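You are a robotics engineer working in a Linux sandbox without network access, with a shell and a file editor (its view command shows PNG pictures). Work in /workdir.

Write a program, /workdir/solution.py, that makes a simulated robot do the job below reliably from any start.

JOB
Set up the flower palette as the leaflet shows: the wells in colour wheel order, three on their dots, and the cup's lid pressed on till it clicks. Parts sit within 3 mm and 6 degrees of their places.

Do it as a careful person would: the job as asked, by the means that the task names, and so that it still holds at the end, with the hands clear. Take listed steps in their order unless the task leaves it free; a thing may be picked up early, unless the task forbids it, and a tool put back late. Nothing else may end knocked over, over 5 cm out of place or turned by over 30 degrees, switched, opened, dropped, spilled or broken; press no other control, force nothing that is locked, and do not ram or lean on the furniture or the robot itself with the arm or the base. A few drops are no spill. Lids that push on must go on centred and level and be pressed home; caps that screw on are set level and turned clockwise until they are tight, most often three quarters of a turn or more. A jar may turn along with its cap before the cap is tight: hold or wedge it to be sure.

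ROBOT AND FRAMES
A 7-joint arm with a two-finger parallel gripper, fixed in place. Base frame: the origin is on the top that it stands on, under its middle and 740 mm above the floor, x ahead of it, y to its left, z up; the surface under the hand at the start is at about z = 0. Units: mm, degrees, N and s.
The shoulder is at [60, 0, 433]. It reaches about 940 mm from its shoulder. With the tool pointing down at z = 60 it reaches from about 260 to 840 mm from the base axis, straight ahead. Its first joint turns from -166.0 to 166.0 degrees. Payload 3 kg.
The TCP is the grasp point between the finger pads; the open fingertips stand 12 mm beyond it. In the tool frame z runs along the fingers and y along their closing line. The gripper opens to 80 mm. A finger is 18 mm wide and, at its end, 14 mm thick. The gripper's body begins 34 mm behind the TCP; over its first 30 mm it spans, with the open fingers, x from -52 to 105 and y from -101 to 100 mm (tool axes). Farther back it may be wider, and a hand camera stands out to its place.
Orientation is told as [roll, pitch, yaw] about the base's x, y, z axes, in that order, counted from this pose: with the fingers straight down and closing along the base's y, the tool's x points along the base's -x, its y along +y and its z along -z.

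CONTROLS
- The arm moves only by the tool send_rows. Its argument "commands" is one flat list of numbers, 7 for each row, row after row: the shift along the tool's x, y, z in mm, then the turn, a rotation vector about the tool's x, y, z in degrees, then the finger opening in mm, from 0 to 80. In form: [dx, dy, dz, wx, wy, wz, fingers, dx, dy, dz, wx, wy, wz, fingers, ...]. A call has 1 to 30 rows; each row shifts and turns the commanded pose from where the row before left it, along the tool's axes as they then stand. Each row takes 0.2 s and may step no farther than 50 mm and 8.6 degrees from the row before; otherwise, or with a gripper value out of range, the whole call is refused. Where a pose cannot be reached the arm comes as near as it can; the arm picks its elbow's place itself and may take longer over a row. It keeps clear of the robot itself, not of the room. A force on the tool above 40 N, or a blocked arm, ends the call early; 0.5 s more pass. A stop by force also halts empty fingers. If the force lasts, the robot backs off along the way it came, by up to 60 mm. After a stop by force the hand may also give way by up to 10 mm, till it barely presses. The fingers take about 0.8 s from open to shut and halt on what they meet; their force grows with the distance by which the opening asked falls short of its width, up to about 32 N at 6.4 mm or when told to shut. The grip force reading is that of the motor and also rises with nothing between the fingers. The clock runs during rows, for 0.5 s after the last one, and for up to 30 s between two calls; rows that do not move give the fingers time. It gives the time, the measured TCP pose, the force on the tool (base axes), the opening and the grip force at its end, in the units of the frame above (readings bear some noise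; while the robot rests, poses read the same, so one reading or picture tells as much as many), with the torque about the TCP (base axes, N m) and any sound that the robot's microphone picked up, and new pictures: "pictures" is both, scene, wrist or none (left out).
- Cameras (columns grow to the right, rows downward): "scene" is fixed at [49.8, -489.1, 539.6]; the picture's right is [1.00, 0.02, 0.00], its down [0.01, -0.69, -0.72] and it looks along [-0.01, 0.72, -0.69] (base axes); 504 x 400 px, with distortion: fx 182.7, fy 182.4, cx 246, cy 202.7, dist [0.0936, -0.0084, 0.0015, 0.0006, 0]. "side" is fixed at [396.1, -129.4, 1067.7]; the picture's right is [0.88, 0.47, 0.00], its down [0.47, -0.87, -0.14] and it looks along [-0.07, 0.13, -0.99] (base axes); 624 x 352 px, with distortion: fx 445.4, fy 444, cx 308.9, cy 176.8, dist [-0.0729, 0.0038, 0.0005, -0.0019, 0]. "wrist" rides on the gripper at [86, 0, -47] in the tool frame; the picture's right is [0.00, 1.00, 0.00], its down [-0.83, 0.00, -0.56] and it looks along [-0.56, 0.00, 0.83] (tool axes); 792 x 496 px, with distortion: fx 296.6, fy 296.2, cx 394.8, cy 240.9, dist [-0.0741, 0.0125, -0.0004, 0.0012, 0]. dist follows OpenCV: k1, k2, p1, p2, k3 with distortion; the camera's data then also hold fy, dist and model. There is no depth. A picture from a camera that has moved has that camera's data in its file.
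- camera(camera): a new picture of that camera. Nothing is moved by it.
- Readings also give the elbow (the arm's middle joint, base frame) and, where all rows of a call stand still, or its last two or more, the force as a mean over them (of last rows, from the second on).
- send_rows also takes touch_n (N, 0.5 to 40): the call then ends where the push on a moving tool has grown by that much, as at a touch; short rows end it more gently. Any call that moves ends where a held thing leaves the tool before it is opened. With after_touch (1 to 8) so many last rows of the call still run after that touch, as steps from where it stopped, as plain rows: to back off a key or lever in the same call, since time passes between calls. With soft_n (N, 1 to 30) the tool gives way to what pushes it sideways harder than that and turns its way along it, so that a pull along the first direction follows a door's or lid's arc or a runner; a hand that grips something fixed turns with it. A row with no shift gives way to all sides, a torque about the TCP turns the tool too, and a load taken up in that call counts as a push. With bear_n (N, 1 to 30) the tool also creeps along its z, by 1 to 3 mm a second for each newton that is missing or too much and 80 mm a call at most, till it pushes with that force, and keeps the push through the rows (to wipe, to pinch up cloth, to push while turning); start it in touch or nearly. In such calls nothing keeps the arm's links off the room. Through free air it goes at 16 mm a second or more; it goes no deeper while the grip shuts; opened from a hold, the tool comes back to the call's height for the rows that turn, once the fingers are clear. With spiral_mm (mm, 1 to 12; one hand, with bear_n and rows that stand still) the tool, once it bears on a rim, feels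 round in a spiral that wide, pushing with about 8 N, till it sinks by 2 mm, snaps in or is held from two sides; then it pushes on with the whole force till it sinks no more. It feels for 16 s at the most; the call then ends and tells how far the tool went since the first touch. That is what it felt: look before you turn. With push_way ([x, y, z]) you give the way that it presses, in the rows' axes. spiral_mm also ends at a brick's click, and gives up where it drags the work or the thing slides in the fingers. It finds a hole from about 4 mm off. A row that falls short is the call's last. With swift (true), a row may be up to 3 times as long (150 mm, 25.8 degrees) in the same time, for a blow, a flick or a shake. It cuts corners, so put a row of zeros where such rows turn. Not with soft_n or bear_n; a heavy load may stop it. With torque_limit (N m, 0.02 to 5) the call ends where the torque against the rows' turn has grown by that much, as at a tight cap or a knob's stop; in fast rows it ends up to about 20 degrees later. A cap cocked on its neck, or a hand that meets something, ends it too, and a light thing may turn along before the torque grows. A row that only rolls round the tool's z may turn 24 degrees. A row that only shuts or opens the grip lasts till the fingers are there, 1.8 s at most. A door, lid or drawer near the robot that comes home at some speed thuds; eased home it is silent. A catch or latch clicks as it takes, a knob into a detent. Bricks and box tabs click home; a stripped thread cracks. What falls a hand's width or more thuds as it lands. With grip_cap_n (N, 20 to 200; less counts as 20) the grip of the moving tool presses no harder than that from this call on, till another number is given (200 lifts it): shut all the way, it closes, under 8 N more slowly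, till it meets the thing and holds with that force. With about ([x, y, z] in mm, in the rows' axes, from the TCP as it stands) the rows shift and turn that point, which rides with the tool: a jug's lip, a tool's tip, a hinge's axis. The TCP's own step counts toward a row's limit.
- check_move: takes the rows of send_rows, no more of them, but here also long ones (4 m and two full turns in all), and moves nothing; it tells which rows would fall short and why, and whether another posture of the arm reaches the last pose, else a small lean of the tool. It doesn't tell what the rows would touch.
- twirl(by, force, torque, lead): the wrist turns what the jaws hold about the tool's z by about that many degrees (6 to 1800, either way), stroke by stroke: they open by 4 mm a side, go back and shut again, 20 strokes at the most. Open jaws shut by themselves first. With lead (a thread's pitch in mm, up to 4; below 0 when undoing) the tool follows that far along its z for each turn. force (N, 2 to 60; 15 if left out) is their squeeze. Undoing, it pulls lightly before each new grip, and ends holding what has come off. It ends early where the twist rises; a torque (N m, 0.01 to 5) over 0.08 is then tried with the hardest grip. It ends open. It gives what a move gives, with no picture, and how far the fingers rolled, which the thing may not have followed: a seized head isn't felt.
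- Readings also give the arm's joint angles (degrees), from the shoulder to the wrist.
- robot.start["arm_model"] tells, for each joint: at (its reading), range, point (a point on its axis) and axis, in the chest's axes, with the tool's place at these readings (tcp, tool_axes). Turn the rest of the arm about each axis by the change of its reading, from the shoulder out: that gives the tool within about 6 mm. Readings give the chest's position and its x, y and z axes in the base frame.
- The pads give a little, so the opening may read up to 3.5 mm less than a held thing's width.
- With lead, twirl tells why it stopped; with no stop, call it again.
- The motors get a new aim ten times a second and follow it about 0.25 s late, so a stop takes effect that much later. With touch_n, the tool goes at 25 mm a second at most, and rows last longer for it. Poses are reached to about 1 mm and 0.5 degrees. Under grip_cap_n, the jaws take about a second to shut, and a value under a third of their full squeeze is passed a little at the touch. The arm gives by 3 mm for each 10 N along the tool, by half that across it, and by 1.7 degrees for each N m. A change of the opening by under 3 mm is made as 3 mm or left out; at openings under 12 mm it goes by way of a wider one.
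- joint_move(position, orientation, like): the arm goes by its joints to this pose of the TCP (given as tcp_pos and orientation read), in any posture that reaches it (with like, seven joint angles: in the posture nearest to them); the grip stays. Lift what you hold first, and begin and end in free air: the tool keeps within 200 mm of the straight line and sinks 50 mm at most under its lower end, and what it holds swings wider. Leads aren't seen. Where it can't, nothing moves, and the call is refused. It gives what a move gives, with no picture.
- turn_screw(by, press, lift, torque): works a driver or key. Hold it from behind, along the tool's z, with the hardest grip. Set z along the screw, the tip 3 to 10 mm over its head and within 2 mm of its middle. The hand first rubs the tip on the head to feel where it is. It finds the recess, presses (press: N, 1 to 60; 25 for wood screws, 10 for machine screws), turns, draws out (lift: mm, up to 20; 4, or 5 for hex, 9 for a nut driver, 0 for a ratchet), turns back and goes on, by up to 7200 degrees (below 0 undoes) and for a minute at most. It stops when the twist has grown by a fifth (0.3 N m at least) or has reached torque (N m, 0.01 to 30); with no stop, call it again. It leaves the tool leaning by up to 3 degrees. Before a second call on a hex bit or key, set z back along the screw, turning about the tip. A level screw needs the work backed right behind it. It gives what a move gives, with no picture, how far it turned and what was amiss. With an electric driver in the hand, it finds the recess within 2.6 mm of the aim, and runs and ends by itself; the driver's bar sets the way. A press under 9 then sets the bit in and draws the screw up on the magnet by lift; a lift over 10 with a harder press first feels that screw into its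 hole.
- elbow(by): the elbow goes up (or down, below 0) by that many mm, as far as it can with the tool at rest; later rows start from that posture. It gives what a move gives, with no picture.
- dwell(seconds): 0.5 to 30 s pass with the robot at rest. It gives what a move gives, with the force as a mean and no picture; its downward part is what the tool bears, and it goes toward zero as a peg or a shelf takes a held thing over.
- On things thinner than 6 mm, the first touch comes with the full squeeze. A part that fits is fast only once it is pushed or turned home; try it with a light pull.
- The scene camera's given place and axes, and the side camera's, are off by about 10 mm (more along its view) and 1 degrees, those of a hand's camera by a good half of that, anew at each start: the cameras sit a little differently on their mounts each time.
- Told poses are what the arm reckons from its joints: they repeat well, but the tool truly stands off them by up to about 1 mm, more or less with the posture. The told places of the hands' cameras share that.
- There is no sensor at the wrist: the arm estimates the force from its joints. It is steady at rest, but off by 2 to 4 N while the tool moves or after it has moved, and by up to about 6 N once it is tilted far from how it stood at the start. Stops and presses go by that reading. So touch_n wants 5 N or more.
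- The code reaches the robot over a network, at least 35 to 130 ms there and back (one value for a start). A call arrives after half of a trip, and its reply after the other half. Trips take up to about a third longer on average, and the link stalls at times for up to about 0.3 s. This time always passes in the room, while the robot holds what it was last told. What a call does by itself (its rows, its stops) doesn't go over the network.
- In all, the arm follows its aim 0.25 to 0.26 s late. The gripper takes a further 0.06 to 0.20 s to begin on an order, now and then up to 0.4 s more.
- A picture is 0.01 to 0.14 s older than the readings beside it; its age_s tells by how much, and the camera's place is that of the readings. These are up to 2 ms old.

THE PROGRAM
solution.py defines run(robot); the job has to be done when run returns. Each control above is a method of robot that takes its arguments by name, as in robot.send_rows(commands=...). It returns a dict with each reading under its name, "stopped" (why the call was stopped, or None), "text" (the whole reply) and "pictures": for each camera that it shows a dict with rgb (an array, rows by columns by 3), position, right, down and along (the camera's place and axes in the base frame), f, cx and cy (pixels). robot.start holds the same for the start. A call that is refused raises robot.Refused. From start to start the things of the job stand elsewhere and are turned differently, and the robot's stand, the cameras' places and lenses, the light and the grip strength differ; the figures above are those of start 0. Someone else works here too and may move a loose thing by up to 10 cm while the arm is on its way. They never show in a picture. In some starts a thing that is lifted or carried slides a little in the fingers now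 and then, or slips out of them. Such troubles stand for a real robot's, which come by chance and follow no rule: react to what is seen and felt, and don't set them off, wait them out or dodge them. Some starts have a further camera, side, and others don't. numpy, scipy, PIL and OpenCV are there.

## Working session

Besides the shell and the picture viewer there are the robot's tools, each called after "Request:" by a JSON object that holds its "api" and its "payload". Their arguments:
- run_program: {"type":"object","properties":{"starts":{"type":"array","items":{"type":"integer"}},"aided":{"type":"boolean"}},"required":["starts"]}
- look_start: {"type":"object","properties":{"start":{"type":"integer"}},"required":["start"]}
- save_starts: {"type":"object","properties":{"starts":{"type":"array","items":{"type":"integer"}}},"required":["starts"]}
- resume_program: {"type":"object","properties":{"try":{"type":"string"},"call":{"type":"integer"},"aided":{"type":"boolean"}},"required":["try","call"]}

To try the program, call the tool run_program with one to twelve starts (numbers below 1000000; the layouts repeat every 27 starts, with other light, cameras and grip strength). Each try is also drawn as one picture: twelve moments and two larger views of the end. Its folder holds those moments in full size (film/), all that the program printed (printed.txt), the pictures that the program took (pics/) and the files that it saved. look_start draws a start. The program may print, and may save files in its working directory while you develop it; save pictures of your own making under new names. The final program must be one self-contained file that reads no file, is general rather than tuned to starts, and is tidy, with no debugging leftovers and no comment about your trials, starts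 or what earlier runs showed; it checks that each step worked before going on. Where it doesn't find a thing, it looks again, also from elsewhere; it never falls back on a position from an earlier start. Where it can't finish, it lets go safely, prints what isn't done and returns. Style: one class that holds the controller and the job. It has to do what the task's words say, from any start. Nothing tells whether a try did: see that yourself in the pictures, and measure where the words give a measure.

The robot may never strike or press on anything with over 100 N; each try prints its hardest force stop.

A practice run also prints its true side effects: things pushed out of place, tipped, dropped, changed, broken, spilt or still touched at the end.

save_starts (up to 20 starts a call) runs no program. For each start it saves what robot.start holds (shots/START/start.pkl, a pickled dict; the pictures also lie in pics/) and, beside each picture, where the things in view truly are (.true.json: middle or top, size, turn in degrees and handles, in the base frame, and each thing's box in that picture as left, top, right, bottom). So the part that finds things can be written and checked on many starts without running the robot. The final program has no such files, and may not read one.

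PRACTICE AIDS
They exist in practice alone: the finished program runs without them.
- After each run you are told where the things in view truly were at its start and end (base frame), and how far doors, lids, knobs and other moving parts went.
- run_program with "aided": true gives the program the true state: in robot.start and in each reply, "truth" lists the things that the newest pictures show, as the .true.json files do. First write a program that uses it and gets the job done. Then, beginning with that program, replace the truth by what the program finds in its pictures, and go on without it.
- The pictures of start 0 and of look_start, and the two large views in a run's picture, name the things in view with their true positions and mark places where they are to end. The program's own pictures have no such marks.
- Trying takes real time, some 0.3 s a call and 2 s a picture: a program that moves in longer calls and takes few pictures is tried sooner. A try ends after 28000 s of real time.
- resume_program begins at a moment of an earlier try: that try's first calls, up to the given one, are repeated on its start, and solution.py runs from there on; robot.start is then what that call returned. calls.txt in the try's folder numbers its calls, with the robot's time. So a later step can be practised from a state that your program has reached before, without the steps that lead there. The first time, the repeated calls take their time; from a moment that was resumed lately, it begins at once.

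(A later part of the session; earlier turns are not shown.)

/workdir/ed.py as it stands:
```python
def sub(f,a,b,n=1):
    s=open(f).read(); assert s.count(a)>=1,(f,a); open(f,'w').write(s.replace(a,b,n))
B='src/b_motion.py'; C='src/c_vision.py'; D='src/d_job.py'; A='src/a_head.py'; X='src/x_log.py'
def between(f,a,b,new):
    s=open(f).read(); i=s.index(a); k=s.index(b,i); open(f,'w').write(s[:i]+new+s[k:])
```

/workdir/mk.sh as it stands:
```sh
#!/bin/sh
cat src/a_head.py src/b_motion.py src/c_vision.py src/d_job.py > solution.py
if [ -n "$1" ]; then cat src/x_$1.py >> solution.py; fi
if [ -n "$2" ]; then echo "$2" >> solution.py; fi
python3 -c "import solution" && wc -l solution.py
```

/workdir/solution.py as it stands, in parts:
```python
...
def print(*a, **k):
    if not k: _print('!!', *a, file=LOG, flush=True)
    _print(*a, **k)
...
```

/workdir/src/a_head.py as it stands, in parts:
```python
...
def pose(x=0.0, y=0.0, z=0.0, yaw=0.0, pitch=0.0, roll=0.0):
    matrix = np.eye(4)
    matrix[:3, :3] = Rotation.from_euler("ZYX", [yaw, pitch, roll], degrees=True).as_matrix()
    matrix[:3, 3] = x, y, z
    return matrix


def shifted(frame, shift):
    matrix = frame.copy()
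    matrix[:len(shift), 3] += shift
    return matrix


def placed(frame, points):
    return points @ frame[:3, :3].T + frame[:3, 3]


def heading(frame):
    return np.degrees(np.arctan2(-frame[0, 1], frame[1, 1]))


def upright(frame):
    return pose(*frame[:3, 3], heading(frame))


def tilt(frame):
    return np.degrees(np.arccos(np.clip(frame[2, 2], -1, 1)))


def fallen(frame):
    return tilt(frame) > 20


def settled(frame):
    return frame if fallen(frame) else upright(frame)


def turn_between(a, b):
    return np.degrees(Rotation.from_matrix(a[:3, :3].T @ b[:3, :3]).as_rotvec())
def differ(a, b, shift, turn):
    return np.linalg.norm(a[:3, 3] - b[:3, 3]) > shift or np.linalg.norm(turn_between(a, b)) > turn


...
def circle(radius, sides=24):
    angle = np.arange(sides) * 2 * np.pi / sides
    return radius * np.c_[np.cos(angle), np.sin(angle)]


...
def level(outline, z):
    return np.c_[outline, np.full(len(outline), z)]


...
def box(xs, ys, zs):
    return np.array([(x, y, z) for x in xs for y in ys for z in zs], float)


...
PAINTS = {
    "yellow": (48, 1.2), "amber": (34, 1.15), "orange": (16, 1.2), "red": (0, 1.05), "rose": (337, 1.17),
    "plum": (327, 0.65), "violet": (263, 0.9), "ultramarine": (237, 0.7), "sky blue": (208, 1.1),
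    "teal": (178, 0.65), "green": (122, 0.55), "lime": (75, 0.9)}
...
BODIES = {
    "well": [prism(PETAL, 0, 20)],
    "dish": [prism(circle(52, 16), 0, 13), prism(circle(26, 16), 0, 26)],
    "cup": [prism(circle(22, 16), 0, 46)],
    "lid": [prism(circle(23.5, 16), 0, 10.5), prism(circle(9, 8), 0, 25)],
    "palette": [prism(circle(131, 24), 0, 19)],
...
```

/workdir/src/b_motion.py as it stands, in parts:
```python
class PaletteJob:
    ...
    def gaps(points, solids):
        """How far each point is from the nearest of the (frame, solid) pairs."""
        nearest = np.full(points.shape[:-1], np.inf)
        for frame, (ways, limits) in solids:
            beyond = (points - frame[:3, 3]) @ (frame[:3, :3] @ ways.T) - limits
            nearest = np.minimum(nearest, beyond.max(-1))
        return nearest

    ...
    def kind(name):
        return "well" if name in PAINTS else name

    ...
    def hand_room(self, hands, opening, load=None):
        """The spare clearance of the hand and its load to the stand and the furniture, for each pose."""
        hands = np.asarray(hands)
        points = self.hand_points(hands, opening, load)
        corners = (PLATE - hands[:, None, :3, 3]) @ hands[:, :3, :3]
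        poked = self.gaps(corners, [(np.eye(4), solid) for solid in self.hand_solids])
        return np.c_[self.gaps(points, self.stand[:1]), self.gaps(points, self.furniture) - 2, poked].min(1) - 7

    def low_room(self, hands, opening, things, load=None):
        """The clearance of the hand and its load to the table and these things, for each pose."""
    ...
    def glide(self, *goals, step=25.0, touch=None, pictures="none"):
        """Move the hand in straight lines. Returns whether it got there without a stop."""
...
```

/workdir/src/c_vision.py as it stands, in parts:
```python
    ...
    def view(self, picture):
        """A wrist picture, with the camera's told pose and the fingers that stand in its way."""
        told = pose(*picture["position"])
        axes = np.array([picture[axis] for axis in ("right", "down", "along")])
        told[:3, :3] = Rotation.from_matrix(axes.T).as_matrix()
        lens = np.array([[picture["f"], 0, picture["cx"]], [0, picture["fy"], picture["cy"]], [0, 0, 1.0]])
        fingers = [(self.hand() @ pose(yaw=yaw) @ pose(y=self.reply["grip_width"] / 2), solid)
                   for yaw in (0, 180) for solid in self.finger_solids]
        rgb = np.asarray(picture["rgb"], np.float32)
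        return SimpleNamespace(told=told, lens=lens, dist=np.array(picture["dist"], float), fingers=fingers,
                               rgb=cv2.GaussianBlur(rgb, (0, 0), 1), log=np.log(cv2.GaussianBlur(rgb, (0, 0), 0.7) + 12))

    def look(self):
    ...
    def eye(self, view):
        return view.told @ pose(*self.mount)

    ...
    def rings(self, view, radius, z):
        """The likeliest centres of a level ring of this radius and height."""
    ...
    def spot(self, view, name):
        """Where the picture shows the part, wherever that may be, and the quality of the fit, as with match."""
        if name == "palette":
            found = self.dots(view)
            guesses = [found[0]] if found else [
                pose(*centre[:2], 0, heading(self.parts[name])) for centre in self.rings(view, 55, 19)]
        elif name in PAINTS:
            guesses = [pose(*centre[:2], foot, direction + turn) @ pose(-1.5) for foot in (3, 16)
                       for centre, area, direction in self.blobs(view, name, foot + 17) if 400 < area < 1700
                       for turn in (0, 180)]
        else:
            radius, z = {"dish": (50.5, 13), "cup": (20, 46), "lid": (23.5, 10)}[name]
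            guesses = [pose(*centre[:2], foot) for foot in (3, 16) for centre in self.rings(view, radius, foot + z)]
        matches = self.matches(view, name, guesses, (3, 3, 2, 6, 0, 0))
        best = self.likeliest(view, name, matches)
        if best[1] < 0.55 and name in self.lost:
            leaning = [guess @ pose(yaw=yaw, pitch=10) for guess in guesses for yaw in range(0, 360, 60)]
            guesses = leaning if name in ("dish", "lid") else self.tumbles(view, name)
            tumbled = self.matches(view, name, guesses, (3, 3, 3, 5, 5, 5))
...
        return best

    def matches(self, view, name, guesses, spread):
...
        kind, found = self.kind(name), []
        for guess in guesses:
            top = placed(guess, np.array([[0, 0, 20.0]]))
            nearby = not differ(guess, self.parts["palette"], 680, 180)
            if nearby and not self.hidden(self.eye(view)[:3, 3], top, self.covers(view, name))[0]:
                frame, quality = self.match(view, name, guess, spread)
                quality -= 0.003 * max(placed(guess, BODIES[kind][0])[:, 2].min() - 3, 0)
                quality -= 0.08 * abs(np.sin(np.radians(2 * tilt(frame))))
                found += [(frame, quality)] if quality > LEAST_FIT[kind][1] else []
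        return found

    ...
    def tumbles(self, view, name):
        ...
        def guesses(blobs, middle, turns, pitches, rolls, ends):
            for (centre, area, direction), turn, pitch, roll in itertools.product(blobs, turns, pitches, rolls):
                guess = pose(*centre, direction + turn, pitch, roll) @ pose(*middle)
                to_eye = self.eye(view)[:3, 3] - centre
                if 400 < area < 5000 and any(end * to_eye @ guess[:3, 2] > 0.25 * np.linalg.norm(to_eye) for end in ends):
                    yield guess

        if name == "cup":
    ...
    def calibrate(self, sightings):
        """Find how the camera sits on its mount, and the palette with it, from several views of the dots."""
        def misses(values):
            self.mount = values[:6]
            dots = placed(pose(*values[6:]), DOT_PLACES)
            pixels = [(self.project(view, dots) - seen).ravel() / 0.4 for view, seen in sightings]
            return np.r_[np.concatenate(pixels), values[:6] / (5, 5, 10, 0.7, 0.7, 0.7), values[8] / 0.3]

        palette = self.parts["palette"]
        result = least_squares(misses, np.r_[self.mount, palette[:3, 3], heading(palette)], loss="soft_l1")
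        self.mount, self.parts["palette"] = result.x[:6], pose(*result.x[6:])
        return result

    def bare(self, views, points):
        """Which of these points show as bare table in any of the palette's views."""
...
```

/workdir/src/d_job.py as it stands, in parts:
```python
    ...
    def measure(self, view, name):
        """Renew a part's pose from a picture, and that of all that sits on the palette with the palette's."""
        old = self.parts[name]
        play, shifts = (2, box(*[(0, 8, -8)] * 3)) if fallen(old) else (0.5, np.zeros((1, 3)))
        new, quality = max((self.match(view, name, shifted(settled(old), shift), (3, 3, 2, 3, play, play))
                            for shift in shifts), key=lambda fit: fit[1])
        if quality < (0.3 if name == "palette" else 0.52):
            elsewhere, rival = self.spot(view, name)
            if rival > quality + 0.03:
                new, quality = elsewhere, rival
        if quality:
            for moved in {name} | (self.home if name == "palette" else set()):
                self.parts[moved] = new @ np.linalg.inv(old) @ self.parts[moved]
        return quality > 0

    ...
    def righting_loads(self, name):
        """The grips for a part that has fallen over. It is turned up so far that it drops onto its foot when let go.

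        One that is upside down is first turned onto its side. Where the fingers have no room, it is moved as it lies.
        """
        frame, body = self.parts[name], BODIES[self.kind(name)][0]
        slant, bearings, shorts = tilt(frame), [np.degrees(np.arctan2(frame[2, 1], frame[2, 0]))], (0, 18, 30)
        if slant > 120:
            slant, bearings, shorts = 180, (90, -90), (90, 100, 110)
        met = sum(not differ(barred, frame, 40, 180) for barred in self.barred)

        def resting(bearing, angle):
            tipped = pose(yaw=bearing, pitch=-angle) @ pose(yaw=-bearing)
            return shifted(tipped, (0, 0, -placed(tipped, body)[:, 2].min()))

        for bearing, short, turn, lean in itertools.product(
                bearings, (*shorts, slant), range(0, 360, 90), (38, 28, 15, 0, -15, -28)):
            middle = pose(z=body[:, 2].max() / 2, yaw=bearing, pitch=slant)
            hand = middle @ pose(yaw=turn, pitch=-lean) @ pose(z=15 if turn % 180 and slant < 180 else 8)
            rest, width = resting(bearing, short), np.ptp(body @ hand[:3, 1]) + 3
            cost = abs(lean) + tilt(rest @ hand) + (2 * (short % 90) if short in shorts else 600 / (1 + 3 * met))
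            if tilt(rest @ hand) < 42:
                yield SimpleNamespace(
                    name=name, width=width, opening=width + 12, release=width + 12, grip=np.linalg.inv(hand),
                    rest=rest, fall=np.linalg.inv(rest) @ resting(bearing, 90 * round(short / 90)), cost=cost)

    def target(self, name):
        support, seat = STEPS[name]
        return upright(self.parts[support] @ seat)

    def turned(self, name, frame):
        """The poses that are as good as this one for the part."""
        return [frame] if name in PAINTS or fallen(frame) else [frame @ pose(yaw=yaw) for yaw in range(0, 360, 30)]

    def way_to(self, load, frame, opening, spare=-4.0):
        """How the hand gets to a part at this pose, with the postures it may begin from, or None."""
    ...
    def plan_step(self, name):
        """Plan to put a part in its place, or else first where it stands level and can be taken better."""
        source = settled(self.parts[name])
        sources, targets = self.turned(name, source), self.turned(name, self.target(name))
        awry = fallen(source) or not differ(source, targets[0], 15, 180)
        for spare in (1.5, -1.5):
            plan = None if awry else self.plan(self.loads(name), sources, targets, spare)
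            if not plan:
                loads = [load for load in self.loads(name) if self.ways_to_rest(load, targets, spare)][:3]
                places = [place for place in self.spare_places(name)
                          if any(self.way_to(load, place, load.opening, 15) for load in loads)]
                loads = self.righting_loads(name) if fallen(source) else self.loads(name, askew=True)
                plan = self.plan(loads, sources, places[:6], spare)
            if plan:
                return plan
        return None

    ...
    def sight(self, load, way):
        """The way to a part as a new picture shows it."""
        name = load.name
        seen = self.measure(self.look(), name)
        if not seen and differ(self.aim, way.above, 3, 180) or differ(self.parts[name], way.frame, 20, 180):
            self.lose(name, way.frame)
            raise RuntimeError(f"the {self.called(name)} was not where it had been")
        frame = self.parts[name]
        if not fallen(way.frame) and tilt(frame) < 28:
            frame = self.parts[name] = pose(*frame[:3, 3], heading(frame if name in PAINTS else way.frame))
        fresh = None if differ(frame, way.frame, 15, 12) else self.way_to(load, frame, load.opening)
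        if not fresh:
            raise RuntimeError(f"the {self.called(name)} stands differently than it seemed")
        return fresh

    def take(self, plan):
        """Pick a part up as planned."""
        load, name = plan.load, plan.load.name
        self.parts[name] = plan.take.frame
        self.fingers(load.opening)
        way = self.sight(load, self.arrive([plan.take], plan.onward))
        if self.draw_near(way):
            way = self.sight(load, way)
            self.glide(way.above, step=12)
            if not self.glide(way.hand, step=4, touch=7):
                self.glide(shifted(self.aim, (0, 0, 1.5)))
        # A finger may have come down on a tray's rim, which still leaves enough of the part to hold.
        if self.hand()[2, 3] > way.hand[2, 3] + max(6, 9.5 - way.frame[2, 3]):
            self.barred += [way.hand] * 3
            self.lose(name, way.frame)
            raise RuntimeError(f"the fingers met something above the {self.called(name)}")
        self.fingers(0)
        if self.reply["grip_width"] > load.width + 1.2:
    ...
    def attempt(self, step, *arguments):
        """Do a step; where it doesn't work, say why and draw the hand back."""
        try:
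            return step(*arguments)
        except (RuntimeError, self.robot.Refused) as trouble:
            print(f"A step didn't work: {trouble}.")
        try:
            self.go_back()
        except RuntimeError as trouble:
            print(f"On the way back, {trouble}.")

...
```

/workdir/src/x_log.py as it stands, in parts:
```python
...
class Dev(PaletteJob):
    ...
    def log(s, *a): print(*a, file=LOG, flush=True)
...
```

View /workdir/pics/m1.png

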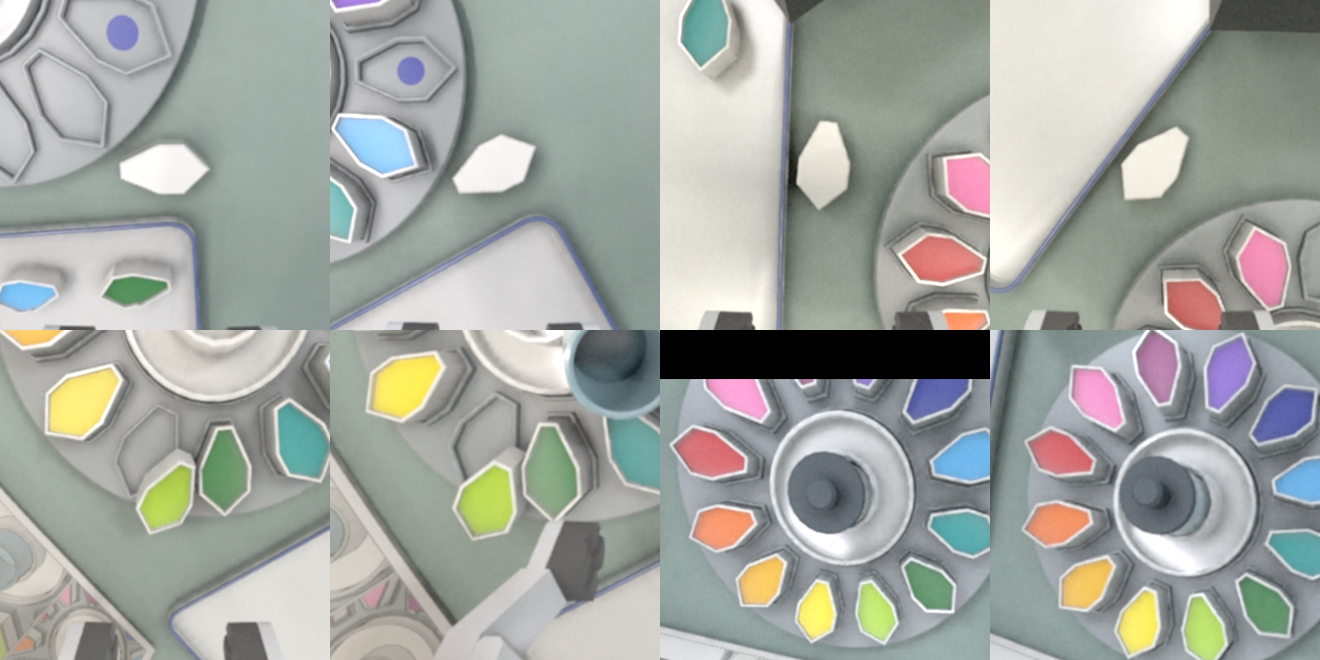

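```bash
cd /workdir && python3 - <<'E'
from ed import *
between(D,'''        frame, body = self.parts[name], BODIES[self.kind(name)][0]
        slant''','''    def target(self, name):''','''        def resting(bearing, angle):
            tipped = pose(yaw=bearing, pitch=-angle) @ pose(yaw=-bearing)
            return shifted(tipped, (0, 0, -placed(tipped, body)[:, 2].min()))

        frame, body = self.parts[name], BODIES[self.kind(name)][0]
        met = sum(not differ(barred, frame, 40, 180) for barred in self.barred)
        if tilt(frame) < 120:
            slant, bearings, shorts = tilt(frame), [np.degrees(np.arctan2(frame[2, 1], frame[2, 0]))], (0, 18, 30)
            holds = [(0, 8), (180, 8), (90, 15), (270, 15)]
        else:
            slant, bearings, shorts = 180, (90, -90), (90, 100, 110)
            holds = [(turn, 16 if met else 8) for turn in range(0, 360, 45)]
        for bearing, short, (turn, height), lean in itertools.product(
                bearings, (*shorts, slant), holds, (38, 28, 15, 0, -15, -28)):
            middle = pose(z=body[:, 2].max() / 2, yaw=bearing, pitch=slant)
            hand = middle @ pose(yaw=turn, pitch=-lean) @ pose(z=height)
            rest, width = resting(bearing, short), np.ptp(body @ hand[:3, 1]) + 3
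            cost = abs(lean) + tilt(rest @ hand) + (2 * (short % 90) if short in shorts else 600 / (1 + 3 * met))
            if tilt(rest @ hand) < 42:
                yield SimpleNamespace(
                    name=name, width=width, opening=width + 12, release=width + 12, grip=np.linalg.inv(hand), rest=rest,
                    fall=np.linalg.inv(rest) @ resting(bearing, 90 * round(short / 90)), cost=cost + turn % 90)

''')
sub(C,'''            guesses = [pose(*centre[:2], foot) for foot in (3, 16) for centre in self.rings(view, radius, foot + z)]
''','''            feet = (3, 16, 36, 56) if name in self.lost else (3, 16)
            guesses = [pose(*centre[:2], foot) for foot in feet for centre in self.rings(view, radius, foot + z)]
''')
sub(C,'''quality -= 0.003 * max(placed(guess, BODIES[kind][0])[:, 2].min() - 3, 0)''','''quality -= 0.003 * np.clip(placed(guess, BODIES[kind][0])[:, 2].min() - 3, 0, 20)''')
sub(D,'self.glide(way.hand, step=4, touch=7)','self.glide(way.hand, step=3, touch=7)')
sub(A,'''def settled(frame):
    return frame if fallen(frame) else upright(frame)


''','')
sub(D,'shifted(settled(old), shift)','shifted(guess, shift)')
sub(D,'''        play, shifts = (2, box(*[(0, 8, -8)] * 3)) if fallen(old) else (0.5, np.zeros((1, 3)))
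''','''        guess, play, shifts = (old, 2, box(*[(0, 8, -8)] * 3)) if fallen(old) else (upright(old), 0.5, [(0, 0, 0)])
''')
sub(D,'''        source = settled(self.parts[name])
''','''        source = self.parts[name] if fallen(self.parts[name]) else self.standing(self.parts[name])
''')
sub(D,'''            frame = self.parts[name] = pose(*frame[:3, 3], heading(frame if name in PAINTS else way.frame))
''','''            frame = self.standing(frame if name in PAINTS else pose(*frame[:3, 3], heading(way.frame)))
''')
sub(D,'''    def turned(self, name, frame):''','''    def standing(self, frame):
        """The pose made level, and no lower than the palette's floor where it is over that."""
        sunk = 0 if differ(frame, self.parts["palette"], 131, 180) else max(14 - frame[2, 3], 0)
        return shifted(upright(frame), (0, 0, sunk))

    def turned(self, name, frame):''')
E
grep -n "settled" src/*.py; sed -n '/    def sight/,/    def take/p' src/d_job.py; ./mk.sh && python3 mock.py 9 21
```

```text
    def sight(self, load, way):
        """The way to a part as a new picture shows it."""
        name = load.name
        seen = self.measure(self.look(), name)
        if not seen and differ(self.aim, way.above, 3, 180) or differ(self.parts[name], way.frame, 20, 180):
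            self.lose(name, way.frame)
            raise RuntimeError(f"the {self.called(name)} was not where it had been")
        frame = self.parts[name]
        if not fallen(way.frame) and tilt(frame) < 28:
            frame = self.standing(frame if name in PAINTS else pose(*frame[:3, 3], heading(way.frame)))
        fresh = None if differ(frame, way.frame, 15, 12) else self.way_to(load, frame, load.opening)
        if not fresh:
            raise RuntimeError(f"the {self.called(name)} stands differently than it seemed")
        return fresh

    def take(self, plan):
1411 solution.py
== 9
The palette is set up.
  t 475 calls 300 pics 122 cpu 9 ['cal6']
== 21
The palette is set up.
  t 596 calls 375 pics 131 cpu 13 ['cal6', 'amber:via(-0,-25)', 'unreach', 'violet:via(-0,-25)', 'unreach', 'teal:via(-0,-25)']
```

```bash
cd /workdir && cp -r src bak/src_040 && awk 'length>120 {print FILENAME":"FNR": "length": "$0}' src/[a-d]_*.py; python3 -m pyflakes solution.py 2>&1 | head; python3 - <<'E'
import re,ast
s=open('/workdir/solution.py').read()
t=ast.parse(s)
names=[n.name for n in ast.walk(t) if isinstance(n,ast.FunctionDef)]+[x.id for n in t.body if isinstance(n,ast.Assign) for x in n.targets]
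print([n for n in names if len(re.findall(r'\b'+n+r'\b',s))<2])
print([(n.name,n.end_lineno-n.lineno) for n in ast.walk(t) if isinstance(n,ast.FunctionDef) and n.end_lineno-n.lineno>28])
E
```

```text
src/a_head.py:122: 122: LEAST_FIT = {"well": (0.33, 0.35), "dish": (0.38, 0.45), "cup": (0.38, 0.45), "lid": (0.38, 0.48), "palette": (0.3, 0.36)}
src/a_head.py:131: 121: # From the leaflet's foot: the leaflet, and the space behind it, above it and at the side wall that the arm keeps out of.
src/c_vision.py:14: 121:                                rgb=cv2.GaussianBlur(rgb, (0, 0), 1), log=np.log(cv2.GaussianBlur(rgb, (0, 0), 0.7) + 12))
src/c_vision.py:147: 123:             offset = (index - middle + ((right - left) / np.maximum(4 * top - 2 * left - 2 * right, 1e-6)).clip(-1, 1)) / 2
src/c_vision.py:294: 122:                 if 400 < area < 5000 and any(end * to_eye @ guess[:3, 2] > 0.25 * np.linalg.norm(to_eye) for end in ends):
src/d_job.py:192: 122:             if (self.hand_room(path, opening, load).min() > spare and self.low_room(path, opening, things, load).min() > 3
src/d_job.py:432: 122:         return np.hypot(*miss[:2, 3]) < 2.5 and abs(miss[2, 3]) < 2.5 and (name not in PAINTS or abs(heading(miss)) < 4.5)
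src/d_job.py:511: 121:                 if gain > 0.6 * size and self.gaps(rim, self.furniture).min() > 2 and self.bare(views, rim).mean() > 0.8:
python3.13: No module named pyflakes
['run', '__init__']
[('fit', 36), ('way_to', 30), ('take', 29)]
```

```bash
cd /workdir && python3 - <<'E'
from ed import *
sub(A,'''"cup": (0.38, 0.45), "lid": (0.38, 0.48), "palette": (0.3, 0.36)}''','''"cup": (0.38, 0.45), "lid": (0.38, 0.48),
             "palette": (0.3, 0.36)}''')
sub(A,'''# From the leaflet's foot: the leaflet, and the space behind it, above it and at the side wall that the arm keeps out of.''',
'''# From the leaflet's foot: the leaflet, and the space that the arm keeps out of behind it, above it and at the side.''')
sub(C,'''        rgb = np.asarray(picture["rgb"], np.float32)
        return SimpleNamespace(told=told, lens=lens, dist=np.array(picture["dist"], float), fingers=fingers,
                               rgb=cv2.GaussianBlur(rgb, (0, 0), 1), log=np.log(cv2.GaussianBlur(rgb, (0, 0), 0.7) + 12))
''','''        soft, sharp = (cv2.GaussianBlur(np.asarray(picture["rgb"], np.float32), (0, 0), blur) for blur in (1, 0.7))
        return SimpleNamespace(told=told, lens=lens, dist=np.array(picture["dist"], float), fingers=fingers,
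                               rgb=soft, log=np.log(sharp + 12))
''')
sub(C,'''            offset = (index - middle + ((right - left) / np.maximum(4 * top - 2 * left - 2 * right, 1e-6)).clip(-1, 1)) / 2
''','''            summit = (right - left) / np.maximum(4 * top - 2 * left - 2 * right, 1e-6)
            offset = (index - middle + summit.clip(-1, 1)) / 2
''')
sub(C,'''                to_eye = self.eye(view)[:3, 3] - centre
                if 400 < area < 5000 and any(end * to_eye @ guess[:3, 2] > 0.25 * np.linalg.norm(to_eye) for end in ends):
''','''                to_eye = self.eye(view)[:3, 3] - centre
                facing = to_eye @ guess[:3, 2] / np.linalg.norm(to_eye)
                if 400 < area < 5000 and any(end * facing > 0.25 for end in ends):
''')
sub(C,'''        self.mount, self.parts["palette"] = result.x[:6], pose(*result.x[6:])
        return result
''','''        self.mount, self.parts["palette"] = result.x[:6], pose(*result.x[6:])
''')
sub(D,'''            if (self.hand_room(path, opening, load).min() > spare and self.low_room(path, opening, things, load).min() > 3
                    and not''','''            if (self.hand_room(path, opening, load).min() > spare
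                    and self.low_room(path, opening, things, load).min() > 3
                    and not''')
sub(D,'''        return np.hypot(*miss[:2, 3]) < 2.5 and abs(miss[2, 3]) < 2.5 and (name not in PAINTS or abs(heading(miss)) < 4.5)
''','''        turned = name in PAINTS and abs(heading(miss)) > 4.5
        return np.hypot(*miss[:2, 3]) < 2.5 and abs(miss[2, 3]) < 2.5 and not turned and not fallen(miss)
''')
sub(D,'''                if gain > 0.6 * size and self.gaps(rim, self.furniture).min() > 2 and self.bare(views, rim).mean() > 0.8:
''','''                free = self.gaps(rim, self.furniture).min() > 2 and self.bare(views, rim).mean() > 0.8
                if free and gain > 0.6 * size:
''')
sub(D,'except (RuntimeError, self.robot.Refused) as trouble:','except (RuntimeError, ValueError, self.robot.Refused) as trouble:')
sub(D,'''        except RuntimeError as trouble:
            print(f"On the way back''','''        except (RuntimeError, self.robot.Refused) as trouble:
            print(f"On the way back''')
E
sed -n '/def free_shifts/,/def best_shift/p' src/d_job.py; sed -n '/    def looks_right/,/    def dots/p' src/c_vision.py
```

```text
    def free_shifts(self, views):
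        """The palette's shifts over bare table, least first, each with what it gains in distance from the stand."""
        centre = self.parts["palette"][:3, 3]
        for size in range(10, 43, 4):
            for shift in level(circle(size, 24), 0):
                gain = np.diff(self.gaps(centre + np.array([(0, 0, 85), shift + (0, 0, 85)]), self.stand[:1]))[0]
                rim = centre + shift + level(circle(133, 48), 0)
                rim = rim[np.linalg.norm(rim - centre, axis=1) > 141]
                free = self.gaps(rim, self.furniture).min() > 2 and self.bare(views, rim).mean() > 0.8
                if free and gain > 0.6 * size:
                    yield gain, shift[:2]

    def best_shift(self, views):
    def looks_right(self, view, name, frame):
        """Whether what stands at this pose has the part's colour."""
        from_above = placed(np.linalg.inv(frame), self.eye(view)[:3, 3])[2] > 15
        if name in PAINTS and not from_above:
            # A well's back is white, while an empty seat, which has the same outline, is grey.
            middle = pose(*placed(frame, np.array([0, 0, 10])))
            body, ground = (np.median(self.colours(view, middle, circle(radius), 0)) for radius in (7, 34))
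            least = 1.1 if differ(middle, self.parts["palette"], 140, 180) else 1.5
            return body > least * ground and self.hsv(np.median(self.colours(view, frame, circle(6), 0), 0))[1] < 0.15
        if name in PAINTS:
            hue, saturation, value = self.hsv(np.median(self.colours(view, frame, circle(6), 16.5), 0))
            corners = grown(PETAL, -0.8)
            rim = np.linspace(corners, np.roll(corners, 1, 0), 5).reshape(-1, 2)
            value /= np.percentile(self.colours(view, frame, rim, 20)[:, 1], 80)
            hues, values = np.array(list(PAINTS.values())).T
            misses = np.hypot(wrapped(hue - hues) / 4, np.log(max(value, 0.01) / values) / 0.25)
            return saturation > 0.35 and list(PAINTS)[misses.argmin()] == name
        if name == "palette":
            return True
        if tilt(frame) > 55:
            # The cup's open end is far darker than its wall, its closed end is not.
            end = np.median(self.colours(view, frame, circle(12), 46 * from_above))
            wall = np.median(self.colours(view, pose(*placed(frame, np.array([0, 0, 23]))), circle(8), 20))
            return end < 0.5 * wall if from_above else end > 0.75 * wall
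        radius, z = {"dish": (38, 3), "cup": (14, 46), "lid": (17, 10)}[name]
        hue, saturation, value = self.hsv(np.median(self.colours(view, frame, circle(radius), z), 0))
        value /= np.percentile(self.colours(view, frame, circle(radius + 25), 0)[:, 1], 75) + 1
        bluish = saturation > 0.2 and abs(hue - 195) < 30
        return {"dish": saturation < 0.25 and value > 0.5, "cup": bluish, "lid": value < 0.5 and not bluish}[name]

    def match(self, view, name, guess, spread):
        """The part's pose near the guess and the quality of the fit, which is 0 if it isn't there."""
        spread = np.array(spread, float)
        spread[3] *= name == "palette" or name in PAINTS
        frame, quality = self.fit(view, self.kind(name), guess, spread, self.covers(view, name))
        return frame, quality if quality > LEAST_FIT[self.kind(name)][0] else 0.0

    def spot(self, view, name):
        """Where the picture shows the part, wherever that may be, and the quality of the fit, as with match."""
        if name == "palette":
            found = self.dots(view)
            guesses = [found[0]] if found else [
                pose(*centre[:2], 0, heading(self.parts[name])) for centre in self.rings(view, 55, 19)]
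        elif name in PAINTS:
            guesses = [pose(*centre[:2], foot, direction + turn) @ pose(-1.5) for foot in (3, 16)
                       for centre, area, direction in self.blobs(view, name, foot + 17) if 400 < area < 1700
                       for turn in (0, 180)]
        else:
            radius, z = {"dish": (50.5, 13), "cup": (20, 46), "lid": (23.5, 10)}[name]
            feet = (3, 16, 36, 56) if name in self.lost else (3, 16)
            guesses = [pose(*centre[:2], foot) for foot in feet for centre in self.rings(view, radius, foot + z)]
        matches = self.matches(view, name, guesses, (3, 3, 2, 6, 0, 0))
        best = self.likeliest(view, name, matches)
        if best[1] < 0.55 and name in self.lost:
            leaning = [guess @ pose(yaw=yaw, pitch=10) for guess in guesses for yaw in range(0, 360, 60)]
            guesses = leaning if name in ("dish", "lid") else self.tumbles(view, name)
            tumbled = self.matches(view, name, guesses, (3, 3, 3, 5, 5, 5))
            return self.likeliest(view, name, matches + [(frame, fit - 0.04) for frame, fit in tumbled if fit > 0.54])
        return best

    def matches(self, view, name, guesses, spread):
        """The matches near these guesses. Those that lie high or aslant count for less."""
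        kind, found = self.kind(name), []
        for guess in guesses:
            top = placed(guess, np.array([[0, 0, 20.0]]))
            nearby = not differ(guess, self.parts["palette"], 680, 180)
            if nearby and not self.hidden(self.eye(view)[:3, 3], top, self.covers(view, name))[0]:
                frame, quality = self.match(view, name, guess, spread)
                quality -= 0.003 * np.clip(placed(guess, BODIES[kind][0])[:, 2].min() - 3, 0, 20)
                quality -= 0.08 * abs(np.sin(np.radians(2 * tilt(frame))))
                found += [(frame, quality)] if quality > LEAST_FIT[kind][1] else []
        return found

    def likeliest(self, view, name, matches):
        """The best match that looks like the part, and is not in line with another thing."""
        eye = self.eye(view)[:3, 3]
        others = [frame for other, frame in self.parts.items() if other in PAINTS and other != name]
        for frame, quality in sorted(matches, key=lambda match: -match[1]):
            *lines, line = [placed(thing, np.array([0, 0, 17])) - eye for thing in others + [frame]]
            if all(np.linalg.norm(np.cross(line, other)) > 14 * np.linalg.norm(other) for other in lines):
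                if self.looks_right(view, name, frame):
                    return frame, quality
                others.append(frame)
        return None, 0.0

    def tumbles(self, view, name):
        """Guesses at a well or the cup that leans on something or has fallen over, with one of its ends in sight."""
        def guesses(blobs, middle, turns, pitches, rolls, ends):
            for (centre, area, direction), turn, pitch, roll in itertools.product(blobs, turns, pitches, rolls):
                guess = pose(*centre, direction + turn, pitch, roll) @ pose(*middle)
                to_eye = self.eye(view)[:3, 3] - centre
                facing = to_eye @ guess[:3, 2] / np.linalg.norm(to_eye)
                if 400 < area < 5000 and any(end * facing > 0.25 for end in ends):
                    yield guess

        if name == "cup":
            blobs = [blob for z in (24, 37, 50) for blob in self.blobs(view, name, z)]
            return guesses(blobs, (0, 0, -23), range(0, 360, 20), (0,), (20, 55, 90), (1, -1))
        paints = [blob for z in (17, 28, 39) for blob in self.blobs(view, name, z)]
        backs = [blob for z in (14, 23, 33) for blob in self.pale_blobs(view, z)
                 if not differ(pose(*blob[0]), self.parts.get(name, self.lost[name]), 220, 180)]
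        pitches, rolls = (0, 22, -22), (0, 22, -22, 45, -45, 68, -68, 90, -90)
        return [*guesses(paints, (-1.5, 0, -17), (-15, 0, 15, 165, 180, 195), pitches, rolls, (1,)),
                *guesses(backs, (0, 0, -10), (0, 180), pitches, (90, -90, 145, -145, 180), (-1,))]

    def dots(self, view):
```

```bash
cd /workdir && grep -n "def free_shifts" -A45 src/d_job.py
```

```text
505:    def free_shifts(self, views):
506-        """The palette's shifts over bare table, least first, each with what it gains in distance from the stand."""
507-        centre = self.parts["palette"][:3, 3]
508-        for size in range(10, 43, 4):
509-            for shift in level(circle(size, 24), 0):
510-                gain = np.diff(self.gaps(centre + np.array([(0, 0, 85), shift + (0, 0, 85)]), self.stand[:1]))[0]
511-                rim = centre + shift + level(circle(133, 48), 0)
512-                rim = rim[np.linalg.norm(rim - centre, axis=1) > 141]
513-                free = self.gaps(rim, self.furniture).min() > 2 and self.bare(views, rim).mean() > 0.8
514-                if free and gain > 0.6 * size:
515-                    yield gain, shift[:2]
516-
517-    def best_shift(self, views):
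518-        """The least shift of the palette that brings all its seats within reach, or else the best there is."""
519-        none, names = [(0, np.zeros(2))], list(PAINTS)
520-        shifts = none + list(self.free_shifts(views))
521-        for spare, options in ((4, none), (12, shifts), (7, shifts), (4, shifts)):
522-            for _, shift in options:
523-                moved = shifted(self.parts["palette"], shift)
524-                worst = next((name for name in names if not self.in_reach(moved, name, spare)), None)
525-                if worst is None:
526-                    return shift
527-                names.insert(0, names.pop(names.index(worst)))
528-        return max(shifts, key=lambda option: option[0])[1]
529-
530-    def draw_palette(self, shift):
531-        """Take the palette by the web between two seats on the leading side, ease its weight and slide it along."""
532-        palette, way = self.parts["palette"], shift / np.linalg.norm(shift)
533-        pull = shift + 3.5 * way
534-        hands = [palette @ pose(yaw=bearing) @ pose(89.3, 0, 27.7, 180) for bearing in range(15, 360, 30)]
535-        self.fingers(28)
536-        if not self.go_to([shifted(hand, (0, 0, 60)) for hand in hands if -hand[:2, 0] @ way > 0.8
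537-                           and self.hand_room([hand, shifted(hand, pull)], 28).min() > 2]):
538-            return
539-        above = self.aim
540-        if not self.measure(self.look(), "palette") or differ(palette, self.parts["palette"], 8, 4):
541-            return
542-        above = upright(self.parts["palette"] @ np.linalg.inv(palette) @ above)
543-        hand = shifted(above, (0, 0, -60))
544-        if not self.reachable(hand, shifted(hand, pull)):
545-            return self.failed.append(self.joints())
546-        self.glide(above, shifted(hand, (0, 0, 8)), step=12)
547-        if self.glide(hand, step=2, touch=7):
548-            self.fingers(0)
549-            if 14 < self.reply["grip_width"] < 22:
550-                self.glide(shifted(hand, (0, 0, 2.5)))
```

```bash
cd /workdir; ls; cat mk.sh; cat ed.py
```

```text
__pycache__
bak
col.py
corr8.npy
dev.py
dl.py
e1.py
e2.py
ed.py
explore.py
geo.py
kin.py
lay.py
lidx.py
log.txt
m8.npy
m_a.txt
m_b.txt
mk.sh
mock.py
mont.py
pics
res.py
runs
shots
sm.sh
solution.py
src
start0
t1.py
t10.py
t11.py
t12.py
t13.py
t14.py
t15.py
t16.py
t17.py
t18.py
t19.py
t2.py
t20.py
t21.py
t22.py
t23.py
t24.py
t25.py
t26.py
t27.py
t28.py
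t29.py
t3.py
t30.py
t31.py
t32.py
t33.py
t34.py
t35.pkl
t35.py
t36.py
t37.py
t38.py
t39.py
t4.py
t40.py
t41.py
t42.py
t43.py
t44.py
t45.py
t46.py
t47.py
t48.pkl
t48.py
t49.py
t5.py
t50.py
t51.py
t52.out
t52.pkl
t52.py
t53.py
t54.py
t55.py
t56.py
t6.py
t7.py
t8.py
t9.py
variants.py
#!/bin/sh
cat src/a_head.py src/b_motion.py src/c_vision.py src/d_job.py > solution.py
if [ -n "$1" ]; then cat src/x_$1.py >> solution.py; fi
if [ -n "$2" ]; then echo "$2" >> solution.py; fi
python3 -c "import solution" && wc -l solution.py
def sub(f,a,b,n=1):
    s=open(f).read(); assert s.count(a)>=1,(f,a); open(f,'w').write(s.replace(a,b,n))
B='src/b_motion.py'; C='src/c_vision.py'; D='src/d_job.py'; A='src/a_head.py'; X='src/x_log.py'
def between(f,a,b,new):
    s=open(f).read(); i=s.index(a); k=s.index(b,i); open(f,'w').write(s[:i]+new+s[k:])
```

```bash
cd /workdir && python3 - <<'E'
from ed import *
between(D,"                rim = centre + shift + level(circle(133, 48), 0)","    def best_shift","""                if gain <= 0.6 * size:
                    continue
                rim = centre + shift + level(circle(133, 48), 0)
                rim = rim[np.linalg.norm(rim - centre, axis=1) > 141]
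                if self.gaps(rim, self.furniture).min() > 2 and self.bare(views, rim).mean() > 0.8:
                    yield gain, shift[:2]

""")
E
diff bak/src_040/d_job.py src/d_job.py; diff bak/src_040/c_vision.py src/c_vision.py; diff bak/src_040/b_motion.py src/b_motion.py; diff bak/src_040/a_head.py src/a_head.py; ./mk.sh; awk 'length>120' solution.py
```

```text
192c192,193
<             if (self.hand_room(path, opening, load).min() > spare and self.low_room(path, opening, things, load).min() > 3
---
>             if (self.hand_room(path, opening, load).min() > spare
>                     and self.low_room(path, opening, things, load).min() > 3
432c433,434
<         return np.hypot(*miss[:2, 3]) < 2.5 and abs(miss[2, 3]) < 2.5 and (name not in PAINTS or abs(heading(miss)) < 4.5)
---
>         turned = name in PAINTS and abs(heading(miss)) > 4.5
>         return np.hypot(*miss[:2, 3]) < 2.5 and abs(miss[2, 3]) < 2.5 and not turned and not fallen(miss)
479c481
<         except (RuntimeError, self.robot.Refused) as trouble:
---
>         except (RuntimeError, ValueError, self.robot.Refused) as trouble:
483c485
<         except RuntimeError as trouble:
---
>         except (RuntimeError, self.robot.Refused) as trouble:
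508a511,512
>                 if gain <= 0.6 * size:
>                     continue
511c515
<                 if gain > 0.6 * size and self.gaps(rim, self.furniture).min() > 2 and self.bare(views, rim).mean() > 0.8:
---
>                 if self.gaps(rim, self.furniture).min() > 2 and self.bare(views, rim).mean() > 0.8:
12c12
<         rgb = np.asarray(picture["rgb"], np.float32)
---
>         soft, sharp = (cv2.GaussianBlur(np.asarray(picture["rgb"], np.float32), (0, 0), blur) for blur in (1, 0.7))
14c14
<                                rgb=cv2.GaussianBlur(rgb, (0, 0), 1), log=np.log(cv2.GaussianBlur(rgb, (0, 0), 0.7) + 12))
---
>                                rgb=soft, log=np.log(sharp + 12))
147c147,148
<             offset = (index - middle + ((right - left) / np.maximum(4 * top - 2 * left - 2 * right, 1e-6)).clip(-1, 1)) / 2
---
>             summit = (right - left) / np.maximum(4 * top - 2 * left - 2 * right, 1e-6)
>             offset = (index - middle + summit.clip(-1, 1)) / 2
294c295,296
<                 if 400 < area < 5000 and any(end * to_eye @ guess[:3, 2] > 0.25 * np.linalg.norm(to_eye) for end in ends):
---
>                 facing = to_eye @ guess[:3, 2] / np.linalg.norm(to_eye)
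>                 if 400 < area < 5000 and any(end * facing > 0.25 for end in ends):
333d334
<         return result
122c122,123
< LEAST_FIT = {"well": (0.33, 0.35), "dish": (0.38, 0.45), "cup": (0.38, 0.45), "lid": (0.38, 0.48), "palette": (0.3, 0.36)}
---
> LEAST_FIT = {"well": (0.33, 0.35), "dish": (0.38, 0.45), "cup": (0.38, 0.45), "lid": (0.38, 0.48),
>              "palette": (0.3, 0.36)}
131c132
< # From the leaflet's foot: the leaflet, and the space behind it, above it and at the side wall that the arm keeps out of.
---
> # From the leaflet's foot: the leaflet, and the space that the arm keeps out of behind it, above it and at the side.
1417 solution.py
```

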